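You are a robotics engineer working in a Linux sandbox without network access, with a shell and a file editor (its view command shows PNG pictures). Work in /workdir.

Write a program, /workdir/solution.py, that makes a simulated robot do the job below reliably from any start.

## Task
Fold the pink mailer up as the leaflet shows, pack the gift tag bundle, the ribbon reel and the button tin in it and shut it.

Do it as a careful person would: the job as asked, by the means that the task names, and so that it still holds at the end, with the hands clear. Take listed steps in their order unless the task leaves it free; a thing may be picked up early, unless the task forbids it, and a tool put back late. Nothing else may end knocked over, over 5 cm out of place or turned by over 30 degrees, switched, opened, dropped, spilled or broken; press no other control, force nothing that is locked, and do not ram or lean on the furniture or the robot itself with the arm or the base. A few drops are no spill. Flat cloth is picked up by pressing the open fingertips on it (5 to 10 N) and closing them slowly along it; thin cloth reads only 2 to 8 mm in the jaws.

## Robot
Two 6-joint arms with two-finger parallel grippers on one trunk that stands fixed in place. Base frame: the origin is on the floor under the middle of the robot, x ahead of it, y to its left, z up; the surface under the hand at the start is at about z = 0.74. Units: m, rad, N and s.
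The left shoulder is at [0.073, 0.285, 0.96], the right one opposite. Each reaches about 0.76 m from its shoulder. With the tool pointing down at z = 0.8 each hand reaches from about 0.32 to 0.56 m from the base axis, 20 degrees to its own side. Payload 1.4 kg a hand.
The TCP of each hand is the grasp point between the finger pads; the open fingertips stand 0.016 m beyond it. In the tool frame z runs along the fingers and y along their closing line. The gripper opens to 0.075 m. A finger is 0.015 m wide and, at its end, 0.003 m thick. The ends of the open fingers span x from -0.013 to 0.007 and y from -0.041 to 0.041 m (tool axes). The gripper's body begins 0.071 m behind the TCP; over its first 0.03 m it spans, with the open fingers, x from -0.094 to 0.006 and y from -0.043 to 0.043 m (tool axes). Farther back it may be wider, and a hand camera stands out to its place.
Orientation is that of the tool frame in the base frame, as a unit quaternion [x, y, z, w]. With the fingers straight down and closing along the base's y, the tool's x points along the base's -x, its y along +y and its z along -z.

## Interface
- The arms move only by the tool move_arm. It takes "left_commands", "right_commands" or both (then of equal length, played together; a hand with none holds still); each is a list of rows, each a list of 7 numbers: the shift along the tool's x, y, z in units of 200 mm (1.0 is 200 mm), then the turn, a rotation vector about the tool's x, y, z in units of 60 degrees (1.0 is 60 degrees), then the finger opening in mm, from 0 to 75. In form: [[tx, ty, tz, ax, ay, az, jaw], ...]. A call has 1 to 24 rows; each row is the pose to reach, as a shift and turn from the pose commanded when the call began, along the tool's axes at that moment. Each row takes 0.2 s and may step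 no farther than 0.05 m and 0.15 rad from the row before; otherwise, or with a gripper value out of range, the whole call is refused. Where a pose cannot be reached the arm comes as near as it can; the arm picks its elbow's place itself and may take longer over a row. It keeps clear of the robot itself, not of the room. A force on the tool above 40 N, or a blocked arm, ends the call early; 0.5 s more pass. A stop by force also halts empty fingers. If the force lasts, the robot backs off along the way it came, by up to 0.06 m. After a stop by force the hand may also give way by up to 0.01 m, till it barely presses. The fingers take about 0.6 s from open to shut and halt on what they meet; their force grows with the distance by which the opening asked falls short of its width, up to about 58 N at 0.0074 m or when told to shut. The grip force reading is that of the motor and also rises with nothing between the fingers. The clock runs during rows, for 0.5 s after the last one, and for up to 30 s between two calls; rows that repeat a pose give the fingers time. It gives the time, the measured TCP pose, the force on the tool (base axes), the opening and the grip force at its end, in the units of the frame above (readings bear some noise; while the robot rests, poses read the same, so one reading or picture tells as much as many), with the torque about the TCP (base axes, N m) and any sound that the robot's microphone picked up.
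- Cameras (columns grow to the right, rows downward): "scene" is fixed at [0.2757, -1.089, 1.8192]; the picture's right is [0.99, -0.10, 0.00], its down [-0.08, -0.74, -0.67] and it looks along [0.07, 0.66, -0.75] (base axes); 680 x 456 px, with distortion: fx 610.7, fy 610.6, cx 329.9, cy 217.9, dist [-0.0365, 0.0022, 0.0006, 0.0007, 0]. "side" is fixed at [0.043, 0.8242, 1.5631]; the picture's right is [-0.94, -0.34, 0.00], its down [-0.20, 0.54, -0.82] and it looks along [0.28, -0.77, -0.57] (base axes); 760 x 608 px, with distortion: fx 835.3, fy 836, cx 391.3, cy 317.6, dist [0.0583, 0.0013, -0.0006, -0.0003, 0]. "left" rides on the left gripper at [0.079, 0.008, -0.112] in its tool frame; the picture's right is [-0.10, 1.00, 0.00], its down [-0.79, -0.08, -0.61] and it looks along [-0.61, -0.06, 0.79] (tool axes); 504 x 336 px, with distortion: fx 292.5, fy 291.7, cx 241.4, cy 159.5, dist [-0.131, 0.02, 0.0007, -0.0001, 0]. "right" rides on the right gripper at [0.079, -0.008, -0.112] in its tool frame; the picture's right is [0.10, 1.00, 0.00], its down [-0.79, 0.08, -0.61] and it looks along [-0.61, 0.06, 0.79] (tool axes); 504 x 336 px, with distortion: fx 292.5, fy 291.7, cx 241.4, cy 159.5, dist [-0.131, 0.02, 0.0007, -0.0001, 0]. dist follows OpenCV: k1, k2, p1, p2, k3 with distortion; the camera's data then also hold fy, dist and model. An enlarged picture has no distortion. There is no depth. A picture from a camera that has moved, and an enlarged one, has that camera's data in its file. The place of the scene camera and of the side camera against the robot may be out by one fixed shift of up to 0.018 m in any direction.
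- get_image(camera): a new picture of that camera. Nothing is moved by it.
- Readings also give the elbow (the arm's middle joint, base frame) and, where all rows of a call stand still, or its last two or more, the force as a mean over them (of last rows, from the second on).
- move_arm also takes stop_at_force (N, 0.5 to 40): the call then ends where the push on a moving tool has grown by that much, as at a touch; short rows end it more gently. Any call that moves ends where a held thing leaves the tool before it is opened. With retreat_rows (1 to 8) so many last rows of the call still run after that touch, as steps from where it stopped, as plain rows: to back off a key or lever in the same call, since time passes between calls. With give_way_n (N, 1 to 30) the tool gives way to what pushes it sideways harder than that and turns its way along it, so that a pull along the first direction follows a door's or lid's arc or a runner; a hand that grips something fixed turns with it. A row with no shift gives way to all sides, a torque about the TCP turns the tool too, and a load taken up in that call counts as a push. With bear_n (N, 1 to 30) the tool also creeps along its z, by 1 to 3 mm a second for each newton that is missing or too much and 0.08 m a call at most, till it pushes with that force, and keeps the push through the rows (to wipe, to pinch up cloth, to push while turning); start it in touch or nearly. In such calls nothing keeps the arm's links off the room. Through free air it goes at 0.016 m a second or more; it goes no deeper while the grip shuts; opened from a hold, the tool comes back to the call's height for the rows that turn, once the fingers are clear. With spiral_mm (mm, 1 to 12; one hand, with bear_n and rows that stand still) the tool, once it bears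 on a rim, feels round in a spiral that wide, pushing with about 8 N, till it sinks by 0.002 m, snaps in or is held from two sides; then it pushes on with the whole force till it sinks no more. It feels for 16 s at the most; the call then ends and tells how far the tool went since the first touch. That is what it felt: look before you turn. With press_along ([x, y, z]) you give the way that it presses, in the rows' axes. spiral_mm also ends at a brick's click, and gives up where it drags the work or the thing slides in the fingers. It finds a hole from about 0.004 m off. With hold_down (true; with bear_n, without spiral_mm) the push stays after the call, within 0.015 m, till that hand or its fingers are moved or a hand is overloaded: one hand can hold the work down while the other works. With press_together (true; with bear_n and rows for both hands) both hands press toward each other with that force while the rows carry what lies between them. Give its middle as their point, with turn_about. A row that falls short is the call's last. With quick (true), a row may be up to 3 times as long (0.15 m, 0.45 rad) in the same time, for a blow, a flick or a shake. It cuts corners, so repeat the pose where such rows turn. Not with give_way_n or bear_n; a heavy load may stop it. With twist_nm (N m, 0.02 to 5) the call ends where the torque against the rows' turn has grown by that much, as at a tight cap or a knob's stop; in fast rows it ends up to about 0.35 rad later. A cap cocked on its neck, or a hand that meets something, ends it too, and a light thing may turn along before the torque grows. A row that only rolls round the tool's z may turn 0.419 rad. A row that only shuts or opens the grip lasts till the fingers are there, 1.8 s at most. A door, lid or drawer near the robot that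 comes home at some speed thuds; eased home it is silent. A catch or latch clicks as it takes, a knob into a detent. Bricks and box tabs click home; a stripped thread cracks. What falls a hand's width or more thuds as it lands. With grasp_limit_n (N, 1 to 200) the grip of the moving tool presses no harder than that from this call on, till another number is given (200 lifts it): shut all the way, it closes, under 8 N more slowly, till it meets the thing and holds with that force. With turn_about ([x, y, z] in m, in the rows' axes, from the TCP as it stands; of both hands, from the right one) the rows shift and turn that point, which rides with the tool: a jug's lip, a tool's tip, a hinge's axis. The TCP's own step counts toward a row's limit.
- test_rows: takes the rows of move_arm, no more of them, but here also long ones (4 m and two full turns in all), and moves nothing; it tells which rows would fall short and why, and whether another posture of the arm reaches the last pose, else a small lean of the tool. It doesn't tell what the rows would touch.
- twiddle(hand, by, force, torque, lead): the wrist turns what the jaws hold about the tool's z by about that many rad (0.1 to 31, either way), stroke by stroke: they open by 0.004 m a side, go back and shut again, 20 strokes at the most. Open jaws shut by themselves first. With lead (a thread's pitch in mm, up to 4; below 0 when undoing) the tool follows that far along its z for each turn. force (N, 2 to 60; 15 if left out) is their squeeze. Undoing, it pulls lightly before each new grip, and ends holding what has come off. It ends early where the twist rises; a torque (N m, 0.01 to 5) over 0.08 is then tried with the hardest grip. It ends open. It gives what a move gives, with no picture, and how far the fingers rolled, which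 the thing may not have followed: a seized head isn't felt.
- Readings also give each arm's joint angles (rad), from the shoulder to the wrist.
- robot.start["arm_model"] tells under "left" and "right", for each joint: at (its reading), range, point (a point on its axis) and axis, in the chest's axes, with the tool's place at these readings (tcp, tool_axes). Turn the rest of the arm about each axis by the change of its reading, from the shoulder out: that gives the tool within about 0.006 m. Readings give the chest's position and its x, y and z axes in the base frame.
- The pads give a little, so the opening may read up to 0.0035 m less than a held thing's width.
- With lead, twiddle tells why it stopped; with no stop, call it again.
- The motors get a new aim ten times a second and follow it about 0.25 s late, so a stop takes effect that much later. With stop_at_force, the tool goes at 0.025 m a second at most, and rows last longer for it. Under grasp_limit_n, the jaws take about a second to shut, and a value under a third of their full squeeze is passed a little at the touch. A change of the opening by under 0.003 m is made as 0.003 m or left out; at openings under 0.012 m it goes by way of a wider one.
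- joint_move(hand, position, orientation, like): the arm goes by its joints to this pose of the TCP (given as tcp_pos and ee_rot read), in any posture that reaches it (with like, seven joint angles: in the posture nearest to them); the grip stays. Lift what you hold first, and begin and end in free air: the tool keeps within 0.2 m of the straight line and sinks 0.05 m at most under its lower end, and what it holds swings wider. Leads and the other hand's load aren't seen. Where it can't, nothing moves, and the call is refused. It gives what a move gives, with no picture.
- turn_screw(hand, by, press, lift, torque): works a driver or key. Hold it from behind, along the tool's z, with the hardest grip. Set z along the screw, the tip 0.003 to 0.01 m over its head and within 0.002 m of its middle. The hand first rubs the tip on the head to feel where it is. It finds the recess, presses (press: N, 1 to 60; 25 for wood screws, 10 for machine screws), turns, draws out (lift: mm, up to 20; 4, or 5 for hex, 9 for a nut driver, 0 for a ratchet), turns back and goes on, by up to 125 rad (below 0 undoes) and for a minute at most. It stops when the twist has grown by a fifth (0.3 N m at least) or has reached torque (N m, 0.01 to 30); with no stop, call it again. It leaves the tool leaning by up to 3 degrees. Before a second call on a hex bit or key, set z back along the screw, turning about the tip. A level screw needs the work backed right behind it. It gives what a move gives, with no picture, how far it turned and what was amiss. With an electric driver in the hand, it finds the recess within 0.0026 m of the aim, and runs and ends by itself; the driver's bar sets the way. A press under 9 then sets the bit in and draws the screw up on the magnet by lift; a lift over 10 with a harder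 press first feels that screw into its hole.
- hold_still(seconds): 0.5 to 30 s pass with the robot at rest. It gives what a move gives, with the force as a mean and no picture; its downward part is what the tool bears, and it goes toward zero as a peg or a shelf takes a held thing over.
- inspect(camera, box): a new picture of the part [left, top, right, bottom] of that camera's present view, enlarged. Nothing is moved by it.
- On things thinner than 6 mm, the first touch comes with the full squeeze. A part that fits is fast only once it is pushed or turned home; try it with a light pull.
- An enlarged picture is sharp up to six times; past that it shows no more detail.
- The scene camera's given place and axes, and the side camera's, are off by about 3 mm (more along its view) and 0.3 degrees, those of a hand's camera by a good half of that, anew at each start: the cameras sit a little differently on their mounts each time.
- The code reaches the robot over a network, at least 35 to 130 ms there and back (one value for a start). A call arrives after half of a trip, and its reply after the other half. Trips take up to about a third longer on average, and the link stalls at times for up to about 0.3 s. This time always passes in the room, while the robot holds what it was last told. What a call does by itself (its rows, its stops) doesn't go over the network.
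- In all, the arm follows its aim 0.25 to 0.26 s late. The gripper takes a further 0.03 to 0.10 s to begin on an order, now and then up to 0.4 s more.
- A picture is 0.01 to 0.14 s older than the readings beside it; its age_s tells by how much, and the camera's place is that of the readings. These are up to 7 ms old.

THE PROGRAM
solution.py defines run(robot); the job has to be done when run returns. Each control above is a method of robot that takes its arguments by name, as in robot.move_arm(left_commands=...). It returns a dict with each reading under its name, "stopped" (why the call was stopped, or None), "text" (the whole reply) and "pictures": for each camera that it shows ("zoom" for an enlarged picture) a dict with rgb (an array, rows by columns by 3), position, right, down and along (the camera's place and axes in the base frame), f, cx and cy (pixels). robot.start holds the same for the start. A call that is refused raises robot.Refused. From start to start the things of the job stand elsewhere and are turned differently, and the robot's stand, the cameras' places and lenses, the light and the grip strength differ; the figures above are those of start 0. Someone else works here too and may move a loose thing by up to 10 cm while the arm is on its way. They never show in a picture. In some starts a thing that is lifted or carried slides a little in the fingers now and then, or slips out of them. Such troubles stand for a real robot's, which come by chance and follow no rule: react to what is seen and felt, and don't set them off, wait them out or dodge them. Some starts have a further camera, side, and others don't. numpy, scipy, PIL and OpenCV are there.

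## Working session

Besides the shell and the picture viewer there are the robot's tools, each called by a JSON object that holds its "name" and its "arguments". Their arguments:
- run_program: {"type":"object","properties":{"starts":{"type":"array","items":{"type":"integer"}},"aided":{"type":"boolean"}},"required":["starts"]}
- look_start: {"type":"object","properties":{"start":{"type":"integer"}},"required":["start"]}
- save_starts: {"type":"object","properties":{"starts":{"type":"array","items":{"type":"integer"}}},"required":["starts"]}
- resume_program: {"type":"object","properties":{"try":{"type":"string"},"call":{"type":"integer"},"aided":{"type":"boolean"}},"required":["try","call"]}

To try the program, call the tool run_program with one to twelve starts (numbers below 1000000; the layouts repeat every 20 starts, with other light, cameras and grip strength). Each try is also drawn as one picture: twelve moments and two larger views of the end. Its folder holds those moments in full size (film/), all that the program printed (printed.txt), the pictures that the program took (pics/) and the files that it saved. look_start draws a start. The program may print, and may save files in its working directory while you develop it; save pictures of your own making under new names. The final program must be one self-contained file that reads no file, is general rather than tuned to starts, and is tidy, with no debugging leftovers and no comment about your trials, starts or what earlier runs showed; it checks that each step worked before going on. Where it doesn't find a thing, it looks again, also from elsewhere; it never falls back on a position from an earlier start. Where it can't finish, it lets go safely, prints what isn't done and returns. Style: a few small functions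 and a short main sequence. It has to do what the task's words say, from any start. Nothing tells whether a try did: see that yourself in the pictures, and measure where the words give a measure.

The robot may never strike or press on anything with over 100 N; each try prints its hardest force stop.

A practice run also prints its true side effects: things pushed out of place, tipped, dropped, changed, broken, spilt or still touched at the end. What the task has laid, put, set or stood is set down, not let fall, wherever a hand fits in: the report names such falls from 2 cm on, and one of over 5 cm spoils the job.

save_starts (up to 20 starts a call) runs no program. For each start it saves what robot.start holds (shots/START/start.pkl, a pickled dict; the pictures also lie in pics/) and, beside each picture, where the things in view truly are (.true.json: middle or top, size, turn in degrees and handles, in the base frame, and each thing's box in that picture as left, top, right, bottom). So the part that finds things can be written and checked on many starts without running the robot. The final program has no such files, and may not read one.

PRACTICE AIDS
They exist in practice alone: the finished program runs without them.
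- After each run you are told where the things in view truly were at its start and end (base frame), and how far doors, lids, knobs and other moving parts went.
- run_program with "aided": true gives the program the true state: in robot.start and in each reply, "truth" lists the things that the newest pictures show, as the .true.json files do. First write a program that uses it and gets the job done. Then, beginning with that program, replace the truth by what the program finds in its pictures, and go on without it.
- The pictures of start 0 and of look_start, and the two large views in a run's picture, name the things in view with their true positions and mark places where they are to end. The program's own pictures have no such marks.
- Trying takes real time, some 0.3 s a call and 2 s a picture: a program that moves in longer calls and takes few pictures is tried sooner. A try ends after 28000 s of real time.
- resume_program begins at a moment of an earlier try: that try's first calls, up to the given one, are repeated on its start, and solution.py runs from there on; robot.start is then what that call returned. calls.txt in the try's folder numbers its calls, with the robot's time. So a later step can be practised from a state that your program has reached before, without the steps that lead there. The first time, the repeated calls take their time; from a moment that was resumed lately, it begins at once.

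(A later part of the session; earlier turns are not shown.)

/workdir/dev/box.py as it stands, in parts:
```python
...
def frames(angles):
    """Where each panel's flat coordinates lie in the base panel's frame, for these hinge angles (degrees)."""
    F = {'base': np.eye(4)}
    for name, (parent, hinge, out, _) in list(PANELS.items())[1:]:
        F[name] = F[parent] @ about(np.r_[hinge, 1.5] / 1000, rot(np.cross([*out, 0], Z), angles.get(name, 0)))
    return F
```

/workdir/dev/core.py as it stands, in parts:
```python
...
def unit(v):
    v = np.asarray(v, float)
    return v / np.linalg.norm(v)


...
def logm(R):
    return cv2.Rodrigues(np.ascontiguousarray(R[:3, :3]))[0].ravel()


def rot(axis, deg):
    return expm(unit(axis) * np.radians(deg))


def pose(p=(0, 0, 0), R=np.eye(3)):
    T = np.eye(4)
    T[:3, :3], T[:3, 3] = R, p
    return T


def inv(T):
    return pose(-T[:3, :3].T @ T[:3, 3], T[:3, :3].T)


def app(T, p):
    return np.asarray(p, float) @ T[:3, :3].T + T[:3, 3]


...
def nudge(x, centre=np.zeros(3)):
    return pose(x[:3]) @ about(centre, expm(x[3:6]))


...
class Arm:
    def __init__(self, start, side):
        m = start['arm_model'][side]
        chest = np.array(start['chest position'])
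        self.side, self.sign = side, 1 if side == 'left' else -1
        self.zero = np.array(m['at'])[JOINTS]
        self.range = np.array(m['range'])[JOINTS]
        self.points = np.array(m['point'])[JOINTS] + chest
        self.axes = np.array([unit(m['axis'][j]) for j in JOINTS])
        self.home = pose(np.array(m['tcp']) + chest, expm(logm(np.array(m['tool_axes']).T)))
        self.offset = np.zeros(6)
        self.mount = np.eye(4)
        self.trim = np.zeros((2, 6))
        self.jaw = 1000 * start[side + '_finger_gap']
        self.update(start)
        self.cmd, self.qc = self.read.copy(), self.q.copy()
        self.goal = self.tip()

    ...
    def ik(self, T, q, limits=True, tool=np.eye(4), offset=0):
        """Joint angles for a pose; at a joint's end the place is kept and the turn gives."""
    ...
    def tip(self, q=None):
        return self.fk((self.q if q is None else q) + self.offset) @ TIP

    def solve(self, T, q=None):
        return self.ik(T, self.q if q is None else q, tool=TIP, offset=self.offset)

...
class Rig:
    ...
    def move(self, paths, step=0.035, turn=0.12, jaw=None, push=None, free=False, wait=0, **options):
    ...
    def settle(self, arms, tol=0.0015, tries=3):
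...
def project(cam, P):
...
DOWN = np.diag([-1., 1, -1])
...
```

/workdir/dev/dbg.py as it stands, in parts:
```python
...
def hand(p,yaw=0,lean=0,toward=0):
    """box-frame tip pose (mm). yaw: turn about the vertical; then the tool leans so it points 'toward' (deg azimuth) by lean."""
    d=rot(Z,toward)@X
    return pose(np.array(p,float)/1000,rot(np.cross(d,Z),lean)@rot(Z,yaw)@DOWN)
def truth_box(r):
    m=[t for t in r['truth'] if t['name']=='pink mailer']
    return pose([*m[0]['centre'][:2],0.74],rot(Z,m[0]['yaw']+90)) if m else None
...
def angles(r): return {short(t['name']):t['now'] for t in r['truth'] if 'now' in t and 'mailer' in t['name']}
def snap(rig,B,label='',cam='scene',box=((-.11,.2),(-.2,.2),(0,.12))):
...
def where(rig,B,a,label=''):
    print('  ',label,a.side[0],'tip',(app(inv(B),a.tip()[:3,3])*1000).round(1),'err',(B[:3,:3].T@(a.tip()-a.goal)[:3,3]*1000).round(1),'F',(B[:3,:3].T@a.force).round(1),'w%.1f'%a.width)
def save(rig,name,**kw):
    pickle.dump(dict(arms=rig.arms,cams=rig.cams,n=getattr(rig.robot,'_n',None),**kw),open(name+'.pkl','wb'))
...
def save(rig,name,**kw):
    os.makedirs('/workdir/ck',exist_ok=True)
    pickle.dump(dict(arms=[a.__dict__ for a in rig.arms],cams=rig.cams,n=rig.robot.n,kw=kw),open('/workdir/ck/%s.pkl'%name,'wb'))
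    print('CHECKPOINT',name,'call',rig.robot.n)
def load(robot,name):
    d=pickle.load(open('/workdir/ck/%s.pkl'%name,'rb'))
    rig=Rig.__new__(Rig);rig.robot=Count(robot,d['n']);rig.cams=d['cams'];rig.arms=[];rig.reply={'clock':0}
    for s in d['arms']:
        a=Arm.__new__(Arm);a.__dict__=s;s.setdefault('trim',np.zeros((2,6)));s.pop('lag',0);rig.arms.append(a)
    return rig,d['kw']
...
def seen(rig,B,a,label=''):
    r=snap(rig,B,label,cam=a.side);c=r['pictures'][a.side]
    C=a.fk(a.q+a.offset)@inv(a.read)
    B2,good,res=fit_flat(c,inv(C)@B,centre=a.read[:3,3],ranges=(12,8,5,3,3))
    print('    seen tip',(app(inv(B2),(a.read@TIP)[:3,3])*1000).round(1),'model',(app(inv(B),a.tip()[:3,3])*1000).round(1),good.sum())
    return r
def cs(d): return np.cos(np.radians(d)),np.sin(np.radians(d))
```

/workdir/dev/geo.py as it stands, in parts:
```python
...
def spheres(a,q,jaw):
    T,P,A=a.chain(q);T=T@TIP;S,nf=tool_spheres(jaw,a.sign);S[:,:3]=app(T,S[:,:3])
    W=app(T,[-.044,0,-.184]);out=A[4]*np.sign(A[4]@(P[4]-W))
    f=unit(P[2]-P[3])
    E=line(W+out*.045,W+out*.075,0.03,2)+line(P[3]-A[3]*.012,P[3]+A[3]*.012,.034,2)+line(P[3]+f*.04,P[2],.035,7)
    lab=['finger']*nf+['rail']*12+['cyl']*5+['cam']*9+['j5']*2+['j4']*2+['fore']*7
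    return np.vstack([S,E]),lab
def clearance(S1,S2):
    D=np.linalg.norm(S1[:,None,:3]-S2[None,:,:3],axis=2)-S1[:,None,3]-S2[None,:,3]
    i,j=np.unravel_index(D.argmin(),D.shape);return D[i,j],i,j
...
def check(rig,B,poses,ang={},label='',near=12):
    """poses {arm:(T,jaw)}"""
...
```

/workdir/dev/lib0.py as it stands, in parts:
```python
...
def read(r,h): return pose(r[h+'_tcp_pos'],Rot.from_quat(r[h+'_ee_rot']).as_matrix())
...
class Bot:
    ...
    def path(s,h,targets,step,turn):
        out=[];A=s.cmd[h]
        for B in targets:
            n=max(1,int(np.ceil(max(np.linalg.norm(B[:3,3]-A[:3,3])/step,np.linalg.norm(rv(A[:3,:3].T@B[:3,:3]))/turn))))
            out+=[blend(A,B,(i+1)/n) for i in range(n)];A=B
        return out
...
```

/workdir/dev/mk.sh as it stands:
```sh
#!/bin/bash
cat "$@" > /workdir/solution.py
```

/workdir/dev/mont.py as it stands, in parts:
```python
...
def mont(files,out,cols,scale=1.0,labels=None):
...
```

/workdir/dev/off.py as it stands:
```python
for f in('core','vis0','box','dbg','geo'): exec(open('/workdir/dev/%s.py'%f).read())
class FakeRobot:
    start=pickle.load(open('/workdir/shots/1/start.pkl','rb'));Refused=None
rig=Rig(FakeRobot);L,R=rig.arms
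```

{"name": "resume_program", "arguments": {"try": "009_start1", "call": 9}}

```text
start 1: the program ran to its end; ended at 24 s after 52 calls; force stops 0; side effects: none; picture: runs/017_start1/film.png
truly, at the start (base frame, m): pink mailer middle [0.405, -0.036, 0.741], turned -103.0 degrees; gift tag bundle middle [0.417, 0.226, 0.748], turned -166.0 degrees; pink mailer inside top [0.409, -0.037, 0.743], turned -103.0 degrees; ribbon reel middle [0.456, -0.34, 0.748], turned -132.0 degrees; button tin middle [0.591, -0.317, 0.748], turned 127.0 degrees; pink mailer front wall middle [0.329, -0.019, 0.741], turned to 0.0 degrees (shut 90.0, open 0.0); pink mailer right inner wall middle [0.366, -0.211, 0.741], turned to 0.0 degrees (shut 90.0, open 0.0); pink mailer left front ear middle [0.354, 0.09, 0.741], turned to -0.0 degrees (shut 90.0, open 0.0); pink mailer right wall top middle [0.372, -0.183, 0.741], turned to -0.0 degrees (shut 90.0, open 0.0); pink mailer right outer wall middle [0.379, -0.154, 0.741], turned to -0.0 degrees (shut 90.0, open 0.0); pink mailer right front ear middle [0.306, -0.129, 0.741], turned to -0.0 degrees (shut 90.0, open 0.0); pink mailer left outer wall middle [0.431, 0.081, 0.741], turned to -0.0 degrees (shut 90.0, open 0.0); pink mailer right back ear middle [0.455, -0.163, 0.741], turned to 0.0 degrees (shut 90.0, open 0.0); pink mailer left wall top middle [0.437, 0.11, 0.741], turned to -0.0 degrees (shut 90.0, open 0.0); pink mailer left inner wall middle [0.444, 0.138, 0.741], turned to -0.0 degrees (shut 90.0, open 0.0); pink mailer right lid wing middle [0.534, -0.169, 0.741], turned to 0.0 degrees (shut 90.0, open 0.0)
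truly, at the end (base frame, m): pink mailer middle [0.405, -0.036, 0.741], turned -103.0 degrees; gift tag bundle middle [0.417, 0.226, 0.748], turned -166.0 degrees; pink mailer inside top [0.409, -0.037, 0.743], turned -103.0 degrees; ribbon reel middle [0.456, -0.34, 0.748], turned -132.0 degrees; button tin middle [0.591, -0.317, 0.748], turned 127.0 degrees; pink mailer left outer wall middle [0.431, 0.081, 0.741], turned to -0.0 degrees (shut 90.0, open 0.0); pink mailer left front ear middle [0.354, 0.09, 0.741], turned to -0.0 degrees (shut 90.0, open 0.0); pink mailer left wall top middle [0.437, 0.11, 0.741], turned to -0.0 degrees (shut 90.0, open 0.0); pink mailer front wall middle [0.329, -0.019, 0.741], turned to 0.0 degrees (shut 90.0, open 0.0); pink mailer left back ear middle [0.504, 0.056, 0.741], turned to 0.0 degrees (shut 90.0, open 0.0); pink mailer back wall middle [0.481, -0.053, 0.741], turned to -0.0 degrees (shut 90.0, open 0.0); pink mailer left inner wall middle [0.444, 0.138, 0.741], turned to -0.0 degrees (shut 90.0, open 0.0); pink mailer right inner wall middle [0.366, -0.211, 0.741], turned to 0.0 degrees (shut 90.0, open 0.0); pink mailer right wall top middle [0.372, -0.183, 0.741], turned to -0.0 degrees (shut 90.0, open 0.0); pink mailer right outer wall middle [0.379, -0.154, 0.741], turned to -0.0 degrees (shut 90.0, open 0.0); pink mailer right back ear middle [0.455, -0.163, 0.741], turned to 0.0 degrees (shut 90.0, open 0.0)
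truly, parts that move: pink mailer front wall turns from 90 (shut) to 0 (open) degrees: 0 at the start, 0 to 0 on the way, 0 at the end; pink mailer right inner wall turns from 90 (shut) to 0 (open) degrees: 0 at the start, 0 to 0 on the way, 0 at the end; pink mailer left front ear turns from 90 (shut) to 0 (open) degrees: -0 at the start, -0 to -0 on the way, -0 at the end; pink mailer right wall top turns from 90 (shut) to 0 (open) degrees: -0 at the start, -0 to -0 on the way, -0 at the end; pink mailer right outer wall turns from 90 (shut) to 0 (open) degrees: -0 at the start, -0 to -0 on the way, -0 at the end; pink mailer right front ear turns from 90 (shut) to 0 (open) degrees: -0 at the start, -0 to -0 on the way, -0 at the end; pink mailer left outer wall turns from 90 (shut) to 0 (open) degrees: -0 at the start, -0 to -0 on the way, -0 at the end; pink mailer right back ear turns from 90 (shut) to 0 (open) degrees: 0 at the start, 0 to 0 on the way, 0 at the end
every row is in reach
right hand would fall short: row 20, 21, 22, 23, 24 (row 20: the arm would meet the other arm; short by 0.011 m and 0.0 rad; no clear posture reaches the last pose from here; it does with the tool turned by [0.489, -0.017, 0.157] rad about the base axes)
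right hand would fall short: row 10, 11, 12, 13, 14, 15, 16, 17, 18, 19, 20, 21, 22, 23, 24 (row 10: the arm would meet the other arm; short by 0.005 m and 0.0 rad; no clear posture reaches the last pose from here)
right hand would fall short: row 9, 10, 11, 12, 13, 14, 15, 16, 17, 18, 19, 20, 21, 22, 23, 24 (row 9: the arm would meet the other arm; short by 0.004 m and 0.0 rad; no clear posture reaches the last pose from here; it does with the tool turned by [0.0, -0.524, -0.017] rad about the base axes)
every row is in reach
every row is in reach
75.0
```

```bash
cd /workdir; cat > dev/b2.py <<'EOF'
exec(open('dev/off.py').read())
import re
for qL,Ts,t in pickle.load(open('runs/017_start1/tr.pkl','rb')):
    m=re.search(r'row (\d+): ([^;]*); short by ([\d.]+)',t)
    SL=spheres(L,qL,0)
    def cl(T):
        q,e=R.ik(T,np.radians([40,50,90,40,90,0]));S=spheres(R,q,75);d,i,j=clearance(SL[0],S[0]);return '%.0f %s/%s'%(d*1000,SL[1][i],S[1][j])
    if not m: print('ok',cl(Ts[-1]),end='; ');continue
    k=int(m[1])-1
    print('\n',m[2][14:],k,m[3],'last ok',cl(Ts[max(k-1,0)]),'first bad',cl(Ts[k]),end='; ')
EOF
python3 dev/b2.py
```

```text
ok -12 rail/finger; 
 meet the other arm 19 0.011 last ok -6 rail/finger first bad -10 rail/finger; 
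 meet the other arm 19 0.004 last ok -15 rail/finger first bad -23 cyl/finger; 
 meet the other arm 18 0.006 last ok -4 rail/finger first bad -9 rail/finger; 
 meet the other arm 16 0.007 last ok -9 rail/finger first bad -15 cyl/finger; 
 meet the other arm 20 0.009 last ok -11 finger/finger first bad -18 finger/finger; 
 meet the other arm 19 0.013 last ok -13 rail/finger first bad -12 rail/finger; 
 meet the other arm 20 0.004 last ok 8 cam/finger first bad 3 cam/finger; 
 meet the other arm 20 0.011 last ok -17 finger/finger first bad -14 rail/rail; 
 meet the other arm 20 0.009 last ok 5 rail/finger first bad -2 j4/j5; 
 meet the other arm 14 0.012 last ok -5 rail/finger first bad -14 rail/finger; ok -15 finger/finger; 
 meet the other arm 21 0.01 last ok -11 rail/rail first bad -18 rail/finger; 
 meet the other arm 19 0.004 last ok -11 rail/finger first bad -12 rail/finger; ok -15 finger/finger; 
 meet the other arm 19 0.012 last ok -1 finger/finger first bad -11 finger/finger; 
 meet the other arm 9 0.005 last ok 12 j5/j5 first bad 2 j5/j5; 
 meet the other arm 8 0.004 last ok -0 j5/j5 first bad -7 j5/j5; 
 meet the other arm 12 0.007 last ok -15 rail/finger first bad -15 cyl/finger; 
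 meet the other arm 7 0.004 last ok -18 rail/finger first bad -15 rail/finger; 
 meet the other arm 7 0.012 last ok -5 rail/rail first bad -10 j5/j5; 
 meet the other arm 9 0.005 last ok 2 j5/j5 first bad -6 j5/j5; 
 meet the other arm 10 0.005 last ok -10 finger/rail first bad -10 finger/finger; 
 meet the other arm 15 0.012 last ok -20 rail/rail first bad -19 rail/rail; 
 meet the other arm 19 0.004 last ok -20 cyl/finger first bad -20 cyl/finger; 
 meet the other arm 8 0.007 last ok 3 rail/finger first bad -4 rail/finger; 
 meet the other arm 17 0.013 last ok -16 rail/rail first bad -16 finger/finger; 
 meet the other arm 19 0.007 last ok -20 rail/finger first bad -20 rail/finger; 
 meet the other arm 14 0.007 last ok -13 finger/finger first bad -17 finger/finger; 
 meet the other arm 10 0.005 last ok 0 rail/finger first bad -8 rail/finger; 
 meet the other arm 13 0.012 last ok -7 finger/rail first bad -8 finger/rail; 
 meet the other arm 14 0.005 last ok -0 cyl/finger first bad -6 cyl/finger; ok 12 rail/finger; ok -21 rail/rail; 
 meet the other arm 20 0.01 last ok -18 rail/finger first bad -14 rail/finger; 
 meet the other arm 18 0.005 last ok -20 rail/finger first bad -20 rail/finger; 
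 meet the other arm 22 0.007 last ok 2 finger/finger first bad -5 cam/rail; ok -3 cam/finger; ok 5 rail/finger; 
 meet the other arm 22 0.004 last ok -19 rail/rail first bad -22 cyl/rail; ok -12 rail/finger; ok -7 rail/finger; ok -7 cam/rail; ok 3 rail/finger; 
 meet the other arm 21 0.012 last ok -11 rail/finger first bad -13 rail/finger; ok -10 cam/rail; ok -16 rail/finger; ok 3 cam/finger; 
```

```bash
cd /workdir; cat >> dev/dbg.py <<'EOF'
def tilt(yaw,lu,lv):
    """turned by yaw about the vertical, then pointing lv deg toward +v and lu deg toward +u"""
    return rot(-Y,lu)@rot(X,lv)@rot(Z,yaw)@DOWN
def put(p,R,at=(0,0,0)):
    return pose(np.array(p,float)/1000,R)@pose(-np.array(at,float)/1000)
EOF
cat > dev/b2.py <<'EOF'
exec(open('dev/off.py').read())
r2,kw=load(FakeRobot,'f1')
for B in(kw['B'],pose([.34,0,.74]),pose([.5,0,.74])):
  for u,z,a in((-105,0,0),(-45,50,70)):
    check(rig,B,{L:(B@hand([20,60,5],0,40,-60),0),R:(B@put([u,-50,z],tilt(90,12,20),[5,12,0]),24)},{'front':a})
print((put([0,0,0],tilt(90,12,20))).round(2))
EOF
python3 dev/b2.py
cat > dev/e8.py <<'EOF'
def run(robot):
    rig,kw=load(robot,'cal1');B=kw['B'];L,R=rig.arms;RB=B[:3,:3]
    HL=lambda z:B@hand([20,60,z],0,40,-60)
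    w=24;at=[5,w/2,0]
    FR=lambda u,z,lean=12:B@put([u,-50,z],tilt(90,lean,20),at)
    rig.move({L:HL(60),R:FR(-113,60)},jaw={L:0,R:w},free=True)
    rig.move({L:HL(20),R:FR(-113,20)},free=True)
    rig.settle([L,R])
    rig.move({L:HL(3),R:FR(-113,0)},step=0.008)
    rig.move({L:HL(3)},push={L:-15*Z});where(rig,B,L)
    bx=dict(cam='right')
    def rep(l):
        where(rig,B,R,l);print('      cmd-tip',(B[:3,:3].T@(R.tip(R.qc)-R.tip())[:3,3]*1000).round(1),'dq',np.degrees(R.qc-R.q).round(1))
    N=7
    rig.move({R:FR(-104,0)},step=0.003,push={R:RB@[N,0,0]});rep('edge')
    arc=lambda a:FR(-51.3-53*cs(a)[0],53*cs(a)[1])
    def push(T):
        p=app(inv(B)@T,np.array(at)/1000);r=unit([-.0513-p[0],0,-p[2]]);return RB@(N*r+1.5*np.array([-r[2],0,r[0]]))
    rig.move({R:[arc(a) for a in np.arange(5,71,5)]},push={R:push});rep(70)
    snap(rig,B,70,**bx)
    rig.move({R:FR(-90,80)})
    snap(rig,B,'rel','side')
    save(rig,'f1',B=B)
EOF
dev/mk.sh dev/core.py dev/vis0.py dev/dbg.py dev/e8.py
```

```text
 | L base:finger@1 -1 | R front:finger@2 -1 || arms 91 rail/finger
 | L base:finger@1 -1 | R || arms 76 rail/finger
 | L base:finger@2 -1 | R slab:cyl 29 front:finger@1 -1 || arms 91 rail/finger
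 | L base:finger@2 -1 | R || arms 76 rail/finger
 | L base:finger@1 -1 | R front:finger@1 -1 || arms 91 rail/finger
 | L base:finger@1 -1 | R || arms 76 rail/finger
[[ 0.07 -0.98  0.2   0.  ]
 [-0.94  0.    0.34  0.  ]
 [-0.33 -0.21 -0.92  0.  ]
 [ 0.    0.    0.    1.  ]]
```

{"name": "resume_program", "arguments": {"try": "009_start1", "call": 9, "aided": true}}

```text
start 1: the program ran to its end; ended at 23 s after 11 calls; force stops 0; side effects: mailer is still touched; picture: runs/018_start1/film.png
truly, at the start (base frame, m): pink mailer middle [0.405, -0.036, 0.741], turned -103.0 degrees; gift tag bundle middle [0.417, 0.226, 0.748], turned -166.0 degrees; pink mailer inside top [0.409, -0.037, 0.743], turned -103.0 degrees; ribbon reel middle [0.456, -0.34, 0.748], turned -132.0 degrees; button tin middle [0.591, -0.317, 0.748], turned 127.0 degrees; pink mailer front wall middle [0.329, -0.019, 0.741], turned to 0.0 degrees (shut 90.0, open 0.0); pink mailer right inner wall middle [0.366, -0.211, 0.741], turned to 0.0 degrees (shut 90.0, open 0.0); pink mailer left front ear middle [0.354, 0.09, 0.741], turned to -0.0 degrees (shut 90.0, open 0.0); pink mailer right wall top middle [0.372, -0.183, 0.741], turned to -0.0 degrees (shut 90.0, open 0.0); pink mailer right outer wall middle [0.379, -0.154, 0.741], turned to -0.0 degrees (shut 90.0, open 0.0); pink mailer right front ear middle [0.306, -0.129, 0.741], turned to -0.0 degrees (shut 90.0, open 0.0); pink mailer left outer wall middle [0.431, 0.081, 0.741], turned to -0.0 degrees (shut 90.0, open 0.0); pink mailer right back ear middle [0.455, -0.163, 0.741], turned to 0.0 degrees (shut 90.0, open 0.0); pink mailer left wall top middle [0.437, 0.11, 0.741], turned to -0.0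 degrees (shut 90.0, open 0.0); pink mailer left inner wall middle [0.444, 0.138, 0.741], turned to -0.0 degrees (shut 90.0, open 0.0); pink mailer right lid wing middle [0.534, -0.169, 0.741], turned to 0.0 degrees (shut 90.0, open 0.0)
truly, at the end (base frame, m): pink mailer middle [0.414, -0.038, 0.741], turned -98.0 degrees; gift tag bundle middle [0.417, 0.226, 0.748], turned -166.0 degrees; pink mailer inside top [0.418, -0.039, 0.743], turned -98.0 degrees; ribbon reel middle [0.456, -0.34, 0.748], turned -132.0 degrees; button tin middle [0.591, -0.317, 0.748], turned 127.0 degrees; pink mailer left outer wall middle [0.431, 0.081, 0.742], turned to 0.2 degrees (shut 90.0, open 0.0); pink mailer left back ear middle [0.506, 0.062, 0.742], turned to 0.1 degrees (shut 90.0, open 0.0); pink mailer left wall top middle [0.435, 0.11, 0.742], turned to -0.0 degrees (shut 90.0, open 0.0); pink mailer back wall middle [0.492, -0.049, 0.742], turned to 0.1 degrees (shut 90.0, open 0.0); pink mailer left front ear middle [0.354, 0.084, 0.742], turned to 0.0 degrees (shut 90.0, open 0.0); pink mailer front wall middle [0.337, -0.027, 0.742], turned to 1.1 degrees (shut 90.0, open 0.0); pink mailer right front ear middle [0.323, -0.139, 0.742], turned to 0.0 degrees (shut 90.0, open 0.0); pink mailer left inner wall middle [0.439, 0.139, 0.742], turned to -0.0 degrees (shut 90.0, open 0.0); pink mailer right outer wall middle [0.398, -0.157, 0.742], turned to 0.1 degrees (shut 90.0, open 0.0); pink mailer left lid wing middle [0.582, 0.041, 0.742], turned to 0.0 degrees (shut 90.0, open 0.0); pink mailer lid middle [0.567, -0.06, 0.742], turned to -0.0 degrees (shut 90.0, open 0.0)
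truly, parts that move: pink mailer front wall turns from 90 (shut) to 0 (open) degrees: 0 at the start, 0 to 1.1 on the way, 1.1 at the end; pink mailer right inner wall turns from 90 (shut) to 0 (open) degrees: 0 at the start, 0 to 0 on the way, -0 at the end; pink mailer left front ear turns from 90 (shut) to 0 (open) degrees: -0 at the start, -0 to -0 on the way, 0 at the end; pink mailer right wall top turns from 90 (shut) to 0 (open) degrees: -0 at the start, -0 to -0 on the way, -0 at the end; pink mailer right outer wall turns from 90 (shut) to 0 (open) degrees: -0 at the start, -0 to 0.1 on the way, 0.1 at the end; pink mailer right front ear turns from 90 (shut) to 0 (open) degrees: -0 at the start, -0 to -0 on the way, 0 at the end; pink mailer left outer wall turns from 90 (shut) to 0 (open) degrees: -0 at the start, -0 to 0.2 on the way, 0.2 at the end; pink mailer right back ear turns from 90 (shut) to 0 (open) degrees: 0 at the start, 0 to 0 on the way, 0 at the end
    l tip [17.9 61.5  0.2] err [-2.1  1.5 -2.8] F [-4.9  0.7 18.8] w0.0
   edge r tip [-87.8 -50.2   5.8] err [ 4.8 -4.9  1.7] F [-9.4 -6.2  4. ] w24.4
      cmd-tip [35.9 12.9 11.4] dq [-1.6  0.8 -2.  -4.1  4.3 -2.3]
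   70 r tip [-50.8 -58.7  47.8] err [  7.2 -13.4  -6.2] F [-3.3 -1.9 -0.1] w23.8
      cmd-tip [-0.   0.6  0.5] dq [-0.6  0.3 -0.9  1.3 -1.4 -0.9]
[70] t=21 box [9. 0. 1.] yaw 5 tilt 0 fr=1
[rel] t=22 box [9. 0. 1.] yaw 5 tilt 0 fr=1
CHECKPOINT f1 call 20
```

```bash
cd /workdir; cat > dev/e8.py <<'EOF'
def run(robot):
    rig,kw=load(robot,'cal1');B=kw['B'];L,R=rig.arms;RB=B[:3,:3]
    HL=lambda z:B@hand([25,0,z],0,42,-70)
    w=24;at=[0,w/2,0]
    FR=lambda u,z,lean=12:B@put([u,-30,z],tilt(90,lean,10),at)
    rig.move({L:HL(60),R:FR(-113,60)},jaw={L:0,R:w},free=True)
    rig.move({L:HL(20),R:FR(-113,20)},free=True)
    rig.settle([L,R])
    rig.move({L:HL(3),R:FR(-113,0)},step=0.008)
    rig.move({L:HL(3)},push={L:-15*Z});where(rig,B,L)
    save(rig,'f0',B=B)
    def rep(l):
        where(rig,B,R,l);print('      cmd-tip',(B[:3,:3].T@(R.tip(R.qc)-R.tip())[:3,3]*1000).round(1),'dq',np.degrees(R.qc-R.q).round(1))
        seen(rig,B,R,l)
    rep('down')
    N=7
    rig.move({R:FR(-104,0)},step=0.003,push={R:RB@[N,0,-1]});rep('edge')
    arc=lambda a:FR(-51.3-53*cs(a)[0],53*cs(a)[1])
    def push(T):
        p=app(inv(B)@T,np.array(at)/1000);r=unit([-.0513-p[0],0,-p[2]]);return RB@(N*r+1.5*np.array([-r[2],0,r[0]]))
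    for a0,a1 in((0,10),(10,30),(30,70)):
        rig.move({R:[arc(a) for a in np.arange(a0+5,a1+1,5)]},push={R:push});rep(a1)
    rig.move({R:FR(-90,80)})
    snap(rig,B,'rel','side')
    save(rig,'f1',B=B)
EOF
dev/mk.sh dev/core.py dev/vis0.py dev/dbg.py dev/e8.py
```

```text
(no output)
```

{"name": "resume_program", "arguments": {"try": "009_start1", "call": 9, "aided": true}}

```text
start 1: the program ran to its end; ended at 25 s after 18 calls; force stops 0; side effects: mailer is still touched; picture: runs/019_start1/film.png
truly, at the start (base frame, m): pink mailer middle [0.405, -0.036, 0.741], turned -103.0 degrees; gift tag bundle middle [0.417, 0.226, 0.748], turned -166.0 degrees; pink mailer inside top [0.409, -0.037, 0.743], turned -103.0 degrees; ribbon reel middle [0.456, -0.34, 0.748], turned -132.0 degrees; button tin middle [0.591, -0.317, 0.748], turned 127.0 degrees; pink mailer front wall middle [0.329, -0.019, 0.741], turned to 0.0 degrees (shut 90.0, open 0.0); pink mailer right inner wall middle [0.366, -0.211, 0.741], turned to 0.0 degrees (shut 90.0, open 0.0); pink mailer left front ear middle [0.354, 0.09, 0.741], turned to -0.0 degrees (shut 90.0, open 0.0); pink mailer right wall top middle [0.372, -0.183, 0.741], turned to -0.0 degrees (shut 90.0, open 0.0); pink mailer right outer wall middle [0.379, -0.154, 0.741], turned to -0.0 degrees (shut 90.0, open 0.0); pink mailer right front ear middle [0.306, -0.129, 0.741], turned to -0.0 degrees (shut 90.0, open 0.0); pink mailer left outer wall middle [0.431, 0.081, 0.741], turned to -0.0 degrees (shut 90.0, open 0.0); pink mailer right back ear middle [0.455, -0.163, 0.741], turned to 0.0 degrees (shut 90.0, open 0.0); pink mailer left wall top middle [0.437, 0.11, 0.741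], turned to -0.0 degrees (shut 90.0, open 0.0); pink mailer left inner wall middle [0.444, 0.138, 0.741], turned to -0.0 degrees (shut 90.0, open 0.0); pink mailer right lid wing middle [0.534, -0.169, 0.741], turned to 0.0 degrees (shut 90.0, open 0.0)
truly, at the end (base frame, m): pink mailer middle [0.405, -0.036, 0.741], turned -103.0 degrees; gift tag bundle middle [0.417, 0.226, 0.748], turned -166.0 degrees; pink mailer inside top [0.409, -0.037, 0.743], turned -103.0 degrees; ribbon reel middle [0.456, -0.34, 0.748], turned -132.0 degrees; button tin middle [0.591, -0.317, 0.748], turned 127.0 degrees; pink mailer back wall middle [0.481, -0.053, 0.742], turned to 0.1 degrees (shut 90.0, open 0.0); pink mailer front wall middle [0.329, -0.02, 0.741], turned to 0.0 degrees (shut 90.0, open 0.0); pink mailer left outer wall middle [0.431, 0.081, 0.741], turned to 0.0 degrees (shut 90.0, open 0.0); pink mailer right front ear middle [0.306, -0.129, 0.742], turned to 0.0 degrees (shut 90.0, open 0.0); pink mailer left back ear middle [0.504, 0.057, 0.742], turned to 0.0 degrees (shut 90.0, open 0.0); pink mailer right outer wall middle [0.379, -0.154, 0.742], turned to 0.1 degrees (shut 90.0, open 0.0); pink mailer lid middle [0.556, -0.07, 0.742], turned to 0.0 degrees (shut 90.0, open 0.0); pink mailer right back ear middle [0.455, -0.163, 0.742], turned to 0.1 degrees (shut 90.0, open 0.0); pink mailer left front ear middle [0.355, 0.09, 0.742], turned to 0.0 degrees (shut 90.0, open 0.0); pink mailer left wall top middle [0.438, 0.11, 0.742], turned to -0.0 degrees (shut 90.0, open 0.0); pink mailer right wall top middle [0.372, -0.183, 0.742], turned to -0.0 degrees (shut 90.0, open 0.0)
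truly, parts that move: pink mailer front wall turns from 90 (shut) to 0 (open) degrees: 0 at the start, -0.1 to 0 on the way, 0 at the end; pink mailer right inner wall turns from 90 (shut) to 0 (open) degrees: 0 at the start, 0 to 0 on the way, 0 at the end; pink mailer left front ear turns from 90 (shut) to 0 (open) degrees: -0 at the start, -0 to -0 on the way, 0 at the end; pink mailer right wall top turns from 90 (shut) to 0 (open) degrees: -0 at the start, -0 to -0 on the way, -0 at the end; pink mailer right outer wall turns from 90 (shut) to 0 (open) degrees: -0 at the start, -0 to 0.1 on the way, 0.1 at the end; pink mailer right front ear turns from 90 (shut) to 0 (open) degrees: -0 at the start, -0 to -0 on the way, 0 at the end; pink mailer left outer wall turns from 90 (shut) to 0 (open) degrees: -0 at the start, -0 to -0 on the way, 0 at the end; pink mailer right back ear turns from 90 (shut) to 0 (open) degrees: 0 at the start, 0 to 0.1 on the way, 0.1 at the end
    l tip [23.8  1.4  0.2] err [-1.2  1.4 -2.8] F [-0.9  1.2 15.3] w0.0
CHECKPOINT f0 call 16
   down r tip [-101.7  -28.9    8.1] err [-0.5  1.1  5.6] F [-1.1 -0.8 10.7] w23.6
      cmd-tip [ -3.5  -2.1 -14.2] dq [ 0.2  2.1  0.8 -2.4 -0.5 -0.7]
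[down] t=17 box [0. 0. 1.] yaw -0 tilt 0 
    seen tip [-95.2 -26.6   7.9] model [-101.7  -28.9    8.1] 31
   edge r tip [-67.  -28.   10.9] err [25.2  2.   8.4] F [-3.4 -4.8  6.7] w23.8
      cmd-tip [11.2  3.7 -1.8] dq [-0.2  1.4 -1.  -1.4  2.  -1.1]
[edge] t=19 box [0. 0. 1.] yaw -0 tilt 0 
    seen tip [-62.4 -31.6  13.2] model [-67.  -28.   10.9] 40
   10 r tip [-58.9 -25.4  21.4] err [32.9  4.6  9.7] F [-0.2  0.5 -4. ] w23.8
      cmd-tip [ 8.9  7.3 16.8] dq [-0.1 -1.8 -1.2  0.9  1.4 -0.3]
[10] t=20 box [0. 0. 1.] yaw -0 tilt 0 
    seen tip [-54.9 -38.1  20.4] model [-58.9 -25.4  21.4] 62
   30 r tip [-55.1 -27.   34.5] err [30.4  3.   5.5] F [-1.1  1.  -4.4] w23.8
      cmd-tip [ 5.7  4.6 14.7] dq [-0.6 -1.8 -1.2  1.8 -0.4 -0.8]
[30] t=21 box [0. 0. 1.] yaw -0 tilt 0 
    seen tip [-50.7 -33.2  32.4] model [-55.1 -27.   34.5] 58
   70 r tip [-49.  -39.4  45.3] err [ 8.7 -9.4 -7. ] F [-2.6 -2.6 -1.8] w23.8
      cmd-tip [0.3 3.9 4.9] dq [-0.3 -0.2 -1.3  1.5 -1.3 -0.8]
[70] t=24 box [0. 0. 1.] yaw -0 tilt 0 
    seen tip [-40.2 -42.5  50.1] model [-49.  -39.4  45.3] 53
[rel] t=25 box [0. 0. 1.] yaw -0 tilt 0 
CHECKPOINT f1 call 27
```

```bash
cd /workdir
cat > dev/vis.py <<'EOF'
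def within(outline, p):
    """Which of the points p lie inside a polygon."""
    a = np.array(outline) / 1000
    b = np.roll(a, -1, 0)
    y = p[:, 1:2]
    x = a[:, 0] + (y - a[:, 1]) * (b[:, 0] - a[:, 0]) / (b[:, 1] - a[:, 1] + 1e-12)
    return (((a[:, 1] > y) != (b[:, 1] > y)) & (p[:, :1] < x)).sum(1) % 2 == 1


def rim(outline, step=0.004):
    """Points along a polygon and their outward normals."""
    corners = np.array(outline) / 1000
    P, N = [], []
    for a, b in zip(corners, np.roll(corners, -1, 0)):
        n = int(np.linalg.norm(b - a) / step)
        P += [a + (b - a) * (i + 0.5) / n for i in range(n)]
        N += [unit([(b - a)[1], (a - b)[0]])] * n if n else []
    P, N = np.array(P), np.array(N)
    N[within(outline, P + 1e-4 * N)] *= -1
    return np.c_[P, 0 * P[:, 0]], np.c_[N, 0 * N[:, 0]]


def make_rims():
    """Per panel: rim points, their normals, and which of them lie on a crease."""
    rims = {}
    for name, panel in PANELS.items():
        P, N = rim(panel[3])
        crease = np.any([within(other[3], P + 0.0005 * N) for other in PANELS.values()], 0)
        rims[name] = P, N, crease
    return rims


RIMS = make_rims()


def hangs_on(name, hinge):
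    return name is not None and (name == hinge or hangs_on(PANELS[name][0], hinge))


def first_hit(eye, P, F):
    """How far along the rays from eye to P (1 at P) the nearest panel lies."""
    best = np.full(len(P), np.inf)
    for name, T in F.items():
        e, p = app(inv(T), eye), app(inv(T), P)
        t = (e[2] - CARD / 2) / (e[2] - p[:, 2] + 1e-12)
        hit = (t > 0) & within(PANELS[name][3], e + t[:, None] * (p - e))
        best[hit] = np.minimum(best[hit], t[hit])
    return best


def edges_seen(eye, B, angles):
    """The card's edges that show from eye: panel, place, normal, and whether more card lies behind them."""
    F = {name: B @ T for name, T in frames(angles).items()}
    parts = []
    for name, T in F.items():
        P, N, crease = RIMS[name]
        e = app(inv(T), eye)
        P = P + Z * CARD * (e[2] > 0)
        square = np.abs(e[2] - P[:, 2]) > 0.12 * np.linalg.norm(e - P, axis=1)
        parts.append((np.full(len(P), name, object), app(T, P), N @ T[:3, :3].T, crease, square))
    names, P, N, crease, square = (np.concatenate(x) for x in zip(*parts))
    far = np.linalg.norm(P - eye, axis=1)
    shown = (first_hit(eye, P - 0.002 * N, F) - 1) * far > -0.004
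    beyond = first_hit(eye, P + 0.005 * N, F)
    backed = np.isfinite(beyond)
    keep = square & shown & ~(backed & (crease | ((beyond - 1) * far < 0.006)))
    return names[keep], P[keep], N[keep], backed[keep]


def redness(rgb):
    f = cv2.GaussianBlur(rgb.astype(np.float32), (0, 0), 0.7)
    return f[..., 0] - f[..., 1]


def pink(rgb):
    """Where a picture shows the mailer's colour."""
    r, g, b = np.moveaxis(cv2.GaussianBlur(rgb.astype(np.float32), (0, 0), 1.0), -1, 0)
    return (r - g > 0.12 * r + 4) & (r - g < 0.5 * r) & (b - g > -0.3 * (r - g)) & (b < r)


def carried(cam, T):
    """The camera after the rigid motion T."""
    return {**cam, 'position': app(T, cam['position']), **{k: T[:3, :3] @ cam[k] for k in ('right', 'down', 'along')}}


def ahead(cam, P):
    V = P - cam['position']
    return V @ cam['along'] > 0.6 * np.linalg.norm(V, axis=-1)


def sample(image, u):
    u = u.astype(np.float32)
    return cv2.remap(image, u[..., 0], u[..., 1], cv2.INTER_LINEAR, borderValue=np.nan)


def match_edges(cam, B, angles, reach):
    """Looks across each expected edge for the real one. Gives, per edge point, its panel, its place,
    the direction in which it is measured, the shift found (m), its weight and the size of a pixel there."""
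    names, P, N, backed = edges_seen(cam['position'], B, angles)
    u = project(cam, P)
    H, W = cam['red'].shape
    keep = ahead(cam, P) & (np.abs(u - [W / 2, H / 2]) < [W / 2 - 3, H / 2 - 3]).all(1)
    names, P, N, backed, u = names[keep], P[keep], N[keep], backed[keep], u[keep]
    return names, P, N, backed, u
EOF
python3 - <<'EOF'
import re
s=open('/workdir/dev/vis.py').read()
s=s[:s.index('def match_edges')]
s=s.replace("parts.append((np.full(len(P), name, object), app(T, P), N @ T[:3, :3].T, crease, square))","parts.append((np.full(len(P), name, object), app(T, P), N @ T[:3, :3].T, np.cross(Z, N) @ T[:3, :3].T, crease, square))")
s=s.replace("names, P, N, crease, square = (np","names, P, N, along, crease, square = (np")
s=s.replace("    shown = (first_hit(eye, P - 0.002 * N, F) - 1) * far > -0.004\n","    across = np.cross(along, P - eye)\n    shown = (first_hit(eye, P - 0.002 * N, F) - 1) * far > -0.004\n    N = across * (np.sign((across * N).sum(1)) / np.linalg.norm(across, axis=1))[:, None]\n")
s=s.replace("beyond = first_hit(eye, P + 0.005 * N, F)","beyond = first_hit(eye, P + 0.004 * N, F)")
s=s.replace("keep = square & shown & ~(backed & (crease | ((beyond - 1) * far < 0.006)))","keep = square & shown & ~(backed & (crease | ((beyond - 1) * far < 0.008)))")
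s+='''def match_edges(cam, B, angles, reach):
    """Looks across each expected edge for the real one. Per edge point: its panel, its place,
    the direction across it, the shift found (m), whether one was found, and the size of a pixel there."""
    names, P, N, backed = edges_seen(cam['position'], B, angles)
    H, W = cam['red'].shape
    keep = ahead(cam, P) & (np.abs(project(cam, P) - [W / 2, H / 2]) < [W / 2 - 3, H / 2 - 3]).all(1)
    if keep.sum() < 5:
        return None
    names, P, N, backed = names[keep], P[keep], N[keep], backed[keep]
    pixel = np.maximum((P - cam['position']) @ cam['along'] / cam['f'], 0.0004)
    s = np.arange(-reach - 0.004, reach + 0.004, 0.0003)
    profile = sample(cam['red'], project(cam, P[:, None] + N[:, None] * s[:, None]))
    k = int(np.clip(np.median(pixel) * 1.5 / 0.0003, 2, 8))
    inner, outer, s = profile[:, :-2 * k], profile[:, 2 * k:], s[k:-k]
    step = np.nan_to_num(np.where(backed[:, None], np.abs(inner - outer), inner - outer) / (np.maximum(inner, outer).clip(0) + 12))
    best = np.argmax(step * (1 - 0.5 * (s / (reach + 0.001)) ** 2).clip(0) * (np.nan_to_num(inner) > 0.3 * cam['level']), 1)
    near = (np.abs(np.arange(len(s)) - best[:, None]) <= k) * np.nan_to_num(np.abs(inner - outer)) ** 3
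    found = step[np.arange(len(P)), best] > np.where(backed, 0.12, 0.25)
    return names, P, N, near @ s / (near.sum(1) + 1e-9), found, pixel


def fit_mailer(cams, B, angles, loose, slack=(0.01, 0.1), reaches=(0.012, 0.008, 0.005, 0.003, 0.002)):
    """Fits the mailer's place and its loose hinges {name: doubt in degrees} to the pictures. Each camera may be off by
    its 'doubt'. Gives the place, the angles, the cameras' corrections and information, and the share of each panel's edge found."""
    hinges = list(loose)
    m = 3 + len(hinges)
    sigma = np.r_[slack[0], slack[0], slack[1], np.radians([loose[h] for h in hinges]),
                  np.concatenate([np.repeat(c['doubt'], 3) for c in cams])]
    x = np.zeros(len(sigma))

    def state():
        return (nudge(np.r_[x[:2], 0, 0, 0, x[2]], B[:3, 3]) @ B,
                {**angles, **{h: angles.get(h, 0) + np.degrees(d) for h, d in zip(hinges, x[3:])}},
                [nudge(x[m + 6 * i:m + 6 * i + 6], c['pivot']) for i, c in enumerate(cams)])
    for reach in reaches:
        place, now, shifts = state()
        F, rows = frames(now), []
        for i, (cam, shift) in enumerate(zip(cams, shifts)):
            seen = match_edges(carried(cam, shift), place, now, reach)
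            if seen is None:
                continue
            names, P, N, d, found, pixel = seen
            J = np.zeros((len(P), len(x)))
            J[:, :2], J[:, 2] = N[:, :2], np.cross(P - place[:3, 3], N)[:, 2]
            for j, h in enumerate(hinges):
                T, (_, at, out, _) = place @ F[h], PANELS[h]
                moved = np.isin(names, [n for n in PANELS if hangs_on(n, h)])
                J[:, 3 + j] = moved * (np.cross(P - app(T, np.r_[at, 1.5] / 1000), N) @ T[:3, :3] @ np.cross([*out, 0], Z))
            J[:, m + 6 * i:m + 6 * i + 6] = -np.c_[N, np.cross(P - app(shift, cam['pivot']), N)]
            rows.append((names, J, d + J @ x, found, pixel))
        if not rows:
            return B, angles, shifts, np.diag(sigma ** -2), {}
        names, J, d, found, pixel = (np.concatenate(r) for r in zip(*rows))
        scale = np.maximum(reach / 4, 0.0003 + 0.5 * pixel)
        for _ in range(6):
            w = found / (1 + ((d - J @ x) / scale) ** 2) ** 2 / (2 * scale) ** 2
            info = J.T @ (J * w[:, None]) + np.diag(sigma ** -2)
            x = np.linalg.solve(info, J.T @ (w * d))
    good = found & (np.abs(d - J @ x) < 2 * scale)
    return (*state(), info, {n: (good[names == n].sum(), (names == n).sum()) for n in set(names)})


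def table_map(cam, image, xs, ys, z):
    """The picture laid out on a level plane: rows run along x, columns along y; NaN where it isn't seen."""
    P = np.stack([*np.meshgrid(xs, ys, indexing='ij'), np.full((len(xs), len(ys)), z)], -1)
    return sample(image.astype(np.float32), np.where(ahead(cam, P)[..., None], project(cam, P), -9))


def find_blank(cams, near=None):
    """The flat blank's rough place, by its colour and outline."""
    cell, n = 0.004, 70
    centre, span, turns = ((0.42, 0, 0), (0.3, 0.4), np.arange(-180, 180, 4)) if near is None else (
        near[:3, 3], (0.13, 0.13), np.degrees(logm(near)[2]) + np.arange(-40, 41, 2))
    xs, ys = (c + np.arange(-s - n * cell, s + n * cell, cell) for c, s in zip(centre, span))
    score = 0
    for cam in cams:
        mask = np.where(pink(cam['rgb']), 1, np.where(cam['rgb'].max(2) < 55, -0.15, -0.6))
        score = score + np.nan_to_num(table_map(cam, mask, xs, ys, TABLE + CARD))
    best = (-np.inf,)
    for turn in turns:
        shape = np.zeros((2 * n + 1, 2 * n + 1), np.float32)
        for panel in PANELS.values():
            p = np.array(panel[3]) / 1000 / cell @ rot(Z, turn)[:2, :2].T + n
            cv2.fillPoly(shape, [np.int32(p[:, ::-1] * 16)], 1, shift=4)
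        shape = 1.6 * shape - 0.6 * cv2.dilate(shape, np.ones((9, 9)))
        _, value, _, (j, i) = cv2.minMaxLoc(cv2.matchTemplate(score.astype(np.float32), shape, cv2.TM_CCORR))
        best = max(best, (value / shape.clip(0).sum(), xs[i + n], ys[j + n], turn))
    return pose([best[1], best[2], TABLE], rot(Z, best[3])), best[0]


def prepared(cam, doubt, pivot):
    cam = {**cam, **{k: np.array(cam[k], float) for k in ('position', 'right', 'down', 'along')}}
    red, mask = redness(cam['rgb']), pink(cam['rgb'])
    return {**cam, 'red': red, 'level': np.median(red[mask]) if mask.any() else 40, 'doubt': doubt, 'pivot': pivot}


TABLE = 0.74
'''
open('/workdir/dev/vis.py','w').write(s)
EOF
sed -i "s/'core','vis0','box','dbg','geo'/'core','box','vis','dbg','geo'/" dev/off.py
cat >> dev/dbg.py <<'EOF'
def draw(cam,B,ang,scale=1):
    im=cv2.resize(cam['rgb'][...,::-1],None,fx=scale,fy=scale).copy();m=match_edges(cam,B,ang,0.002)
    if m:
        for u,d,f in zip((project(cam,m[1])+.5)*scale-.5,m[3],m[4]): cv2.circle(im,(int(u[0]*8),int(u[1]*8)),9,(0,255,0) if f and abs(d)<.0012 else (255,0,0),-1,cv2.LINE_AA,3)
    return im
def true_blank(s):
    import json,glob
    for f in glob.glob('/workdir/shots/%d/pics/*.true.json'%s):
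        d=json.load(open(f));B=truth_box({'truth':d if isinstance(d,list) else d.get('things',d)})
        if B is not None: return B
def bp(B): return '(%.1f %.1f %.1f)'%(B[0,3]*1e3,B[1,3]*1e3,np.degrees(logm(B)[2]))
EOF
cat > dev/b4.py <<'EOF'
exec(open('dev/off.py').read())
sys=__import__('sys');sys.path.append('dev');from mont import mont
ims=[]
for s in range(20):
    st=pickle.load(open('shots/%d/start.pkl'%s,'rb'));Bt=true_blank(s);t=time.time()
    cams={k:prepared(c,(.002,.005),Bt[:3,3]) for k,c in st['pictures'].items()}
    o='%d %s'%(s,bp(Bt))
    for ks in(['scene'],['scene','side'],['scene','left','right']):
        B,v=find_blank([cams[k] for k in ks]);o+=' | %s %.2f'%(bp(inv(Bt)@B),v)
    print(o,'%.1fs'%(time.time()-t))
    im=cams['scene']['rgb'][...,::-1].copy();im[pink(cams['scene']['rgb'])]=(255,0,255);ims.append(cv2.resize(im,(340,228)))
mont(ims,'v/a.png',5,1,list(range(20)))
EOF
python3 dev/b4.py
```

```text
0 (334.0 -105.0 -4.0) | (9.1 13.7 0.0) 0.99 | (9.3 9.7 0.0) 1.91 | (9.3 9.7 0.0) 1.97 0.6s
1 (405.0 -36.0 -13.0) | (10.4 -14.0 1.0) 1.04 | (-2.8 7.6 1.0) 1.90 | (5.6 -11.0 1.0) 2.35 0.5s
2 (323.0 -71.0 2.0) | (12.8 -5.5 -2.0) 1.03 | (12.7 -9.4 -2.0) 1.93 | (12.8 -5.5 -2.0) 2.51 0.5s
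3 (390.0 101.0 1.0) | (-1.9 3.0 -1.0) 1.05 | (2.0 -1.0 -1.0) 1.73 | (-2.0 -1.0 -1.0) 2.61 0.5s
4 (348.0 -109.0 -4.0) | (5.0 -14.7 0.0) 1.03 | (-0.1 1.0 0.0) 1.97 | (3.6 5.3 -4.0) 2.44 0.5s
5 (342.0 -164.0 33.0) | (3.9 2.3 -1.0) 0.97 | (3.9 2.3 -1.0) 1.42 | (0.5 4.4 -1.0) 2.66 0.5s
6 (325.0 -115.0 13.0) | (21.6 26.8 -1.0) 0.72 | (3.3 18.7 -1.0) 1.58 | (-9.0 1.1 -1.0) 2.02 0.5s
7 (439.0 -230.0 -9.0) | (5.3 -1.2 1.0) 1.06 | (5.9 -5.1 1.0) 2.10 | (1.9 -5.8 1.0) 2.11 0.6s
8 (397.0 -25.0 10.0) | (-2.7 13.7 -2.0) 0.76 | (-0.8 1.2 2.0) 1.77 | (-4.1 5.8 -2.0) 1.75 0.6s
9 (492.0 74.0 -44.0) | (21.3 6.7 0.0) 0.82 | (21.3 6.7 0.0) 1.79 | (12.8 4.0 -4.0) 2.14 0.5s
10 (298.0 -41.0 -8.0) | (0.7 -19.1 0.0) 1.00 | (-3.9 -15.7 0.0) 2.01 | (0.1 -15.1 0.0) 2.36 0.5s
11 (339.0 -37.0 8.0) | (3.4 -11.6 0.0) 1.05 | (3.4 -11.6 0.0) 1.66 | (3.4 -11.6 0.0) 2.42 0.5s
12 (432.0 24.0 23.0) | (-10.0 17.3 1.0) 1.07 | (-7.9 12.1 1.0) 1.90 | (-6.4 15.7 1.0) 2.46 0.5s
13 (382.0 0.0 -28.0) | (7.2 -0.7 0.0) 1.03 | (0.1 -4.5 0.0) 2.02 | (3.6 -2.6 0.0) 2.45 0.5s
14 (426.0 -118.0 10.0) | (7.0 4.9 -2.0) 0.97 | (-1.6 2.3 -2.0) 1.94 | (0.2 -10.2 -2.0) 2.11 0.5s
15 (335.0 102.0 10.0) | (-12.6 -7.9 -2.0) 1.00 | (-13.3 -11.9 2.0) 2.03 | (-9.3 -12.6 -2.0) 1.94 0.5s
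16 (388.0 -94.0 -1.0) | (0.4 -22.0 1.0) 0.97 | (0.3 -18.0 1.0) 1.87 | (4.1 -5.9 -3.0) 2.31 0.5s
17 (398.0 20.0 -16.0) | (-3.6 -9.3 0.0) 0.67 | (-8.5 -6.6 0.0) 1.72 | (-1.9 -0.6 -4.0) 1.15 0.5s
18 (274.0 33.0 16.0) | (2.7 2.3 0.0) 0.97 | (2.7 2.3 0.0) 1.80 | (2.7 2.3 0.0) 2.15 0.5s
19 (366.0 72.0 1.0) | (5.7 -20.1 -1.0) 1.05 | (10.0 -0.2 -1.0) 1.94 | (-2.3 -16.0 -1.0) 2.58 0.4s
```

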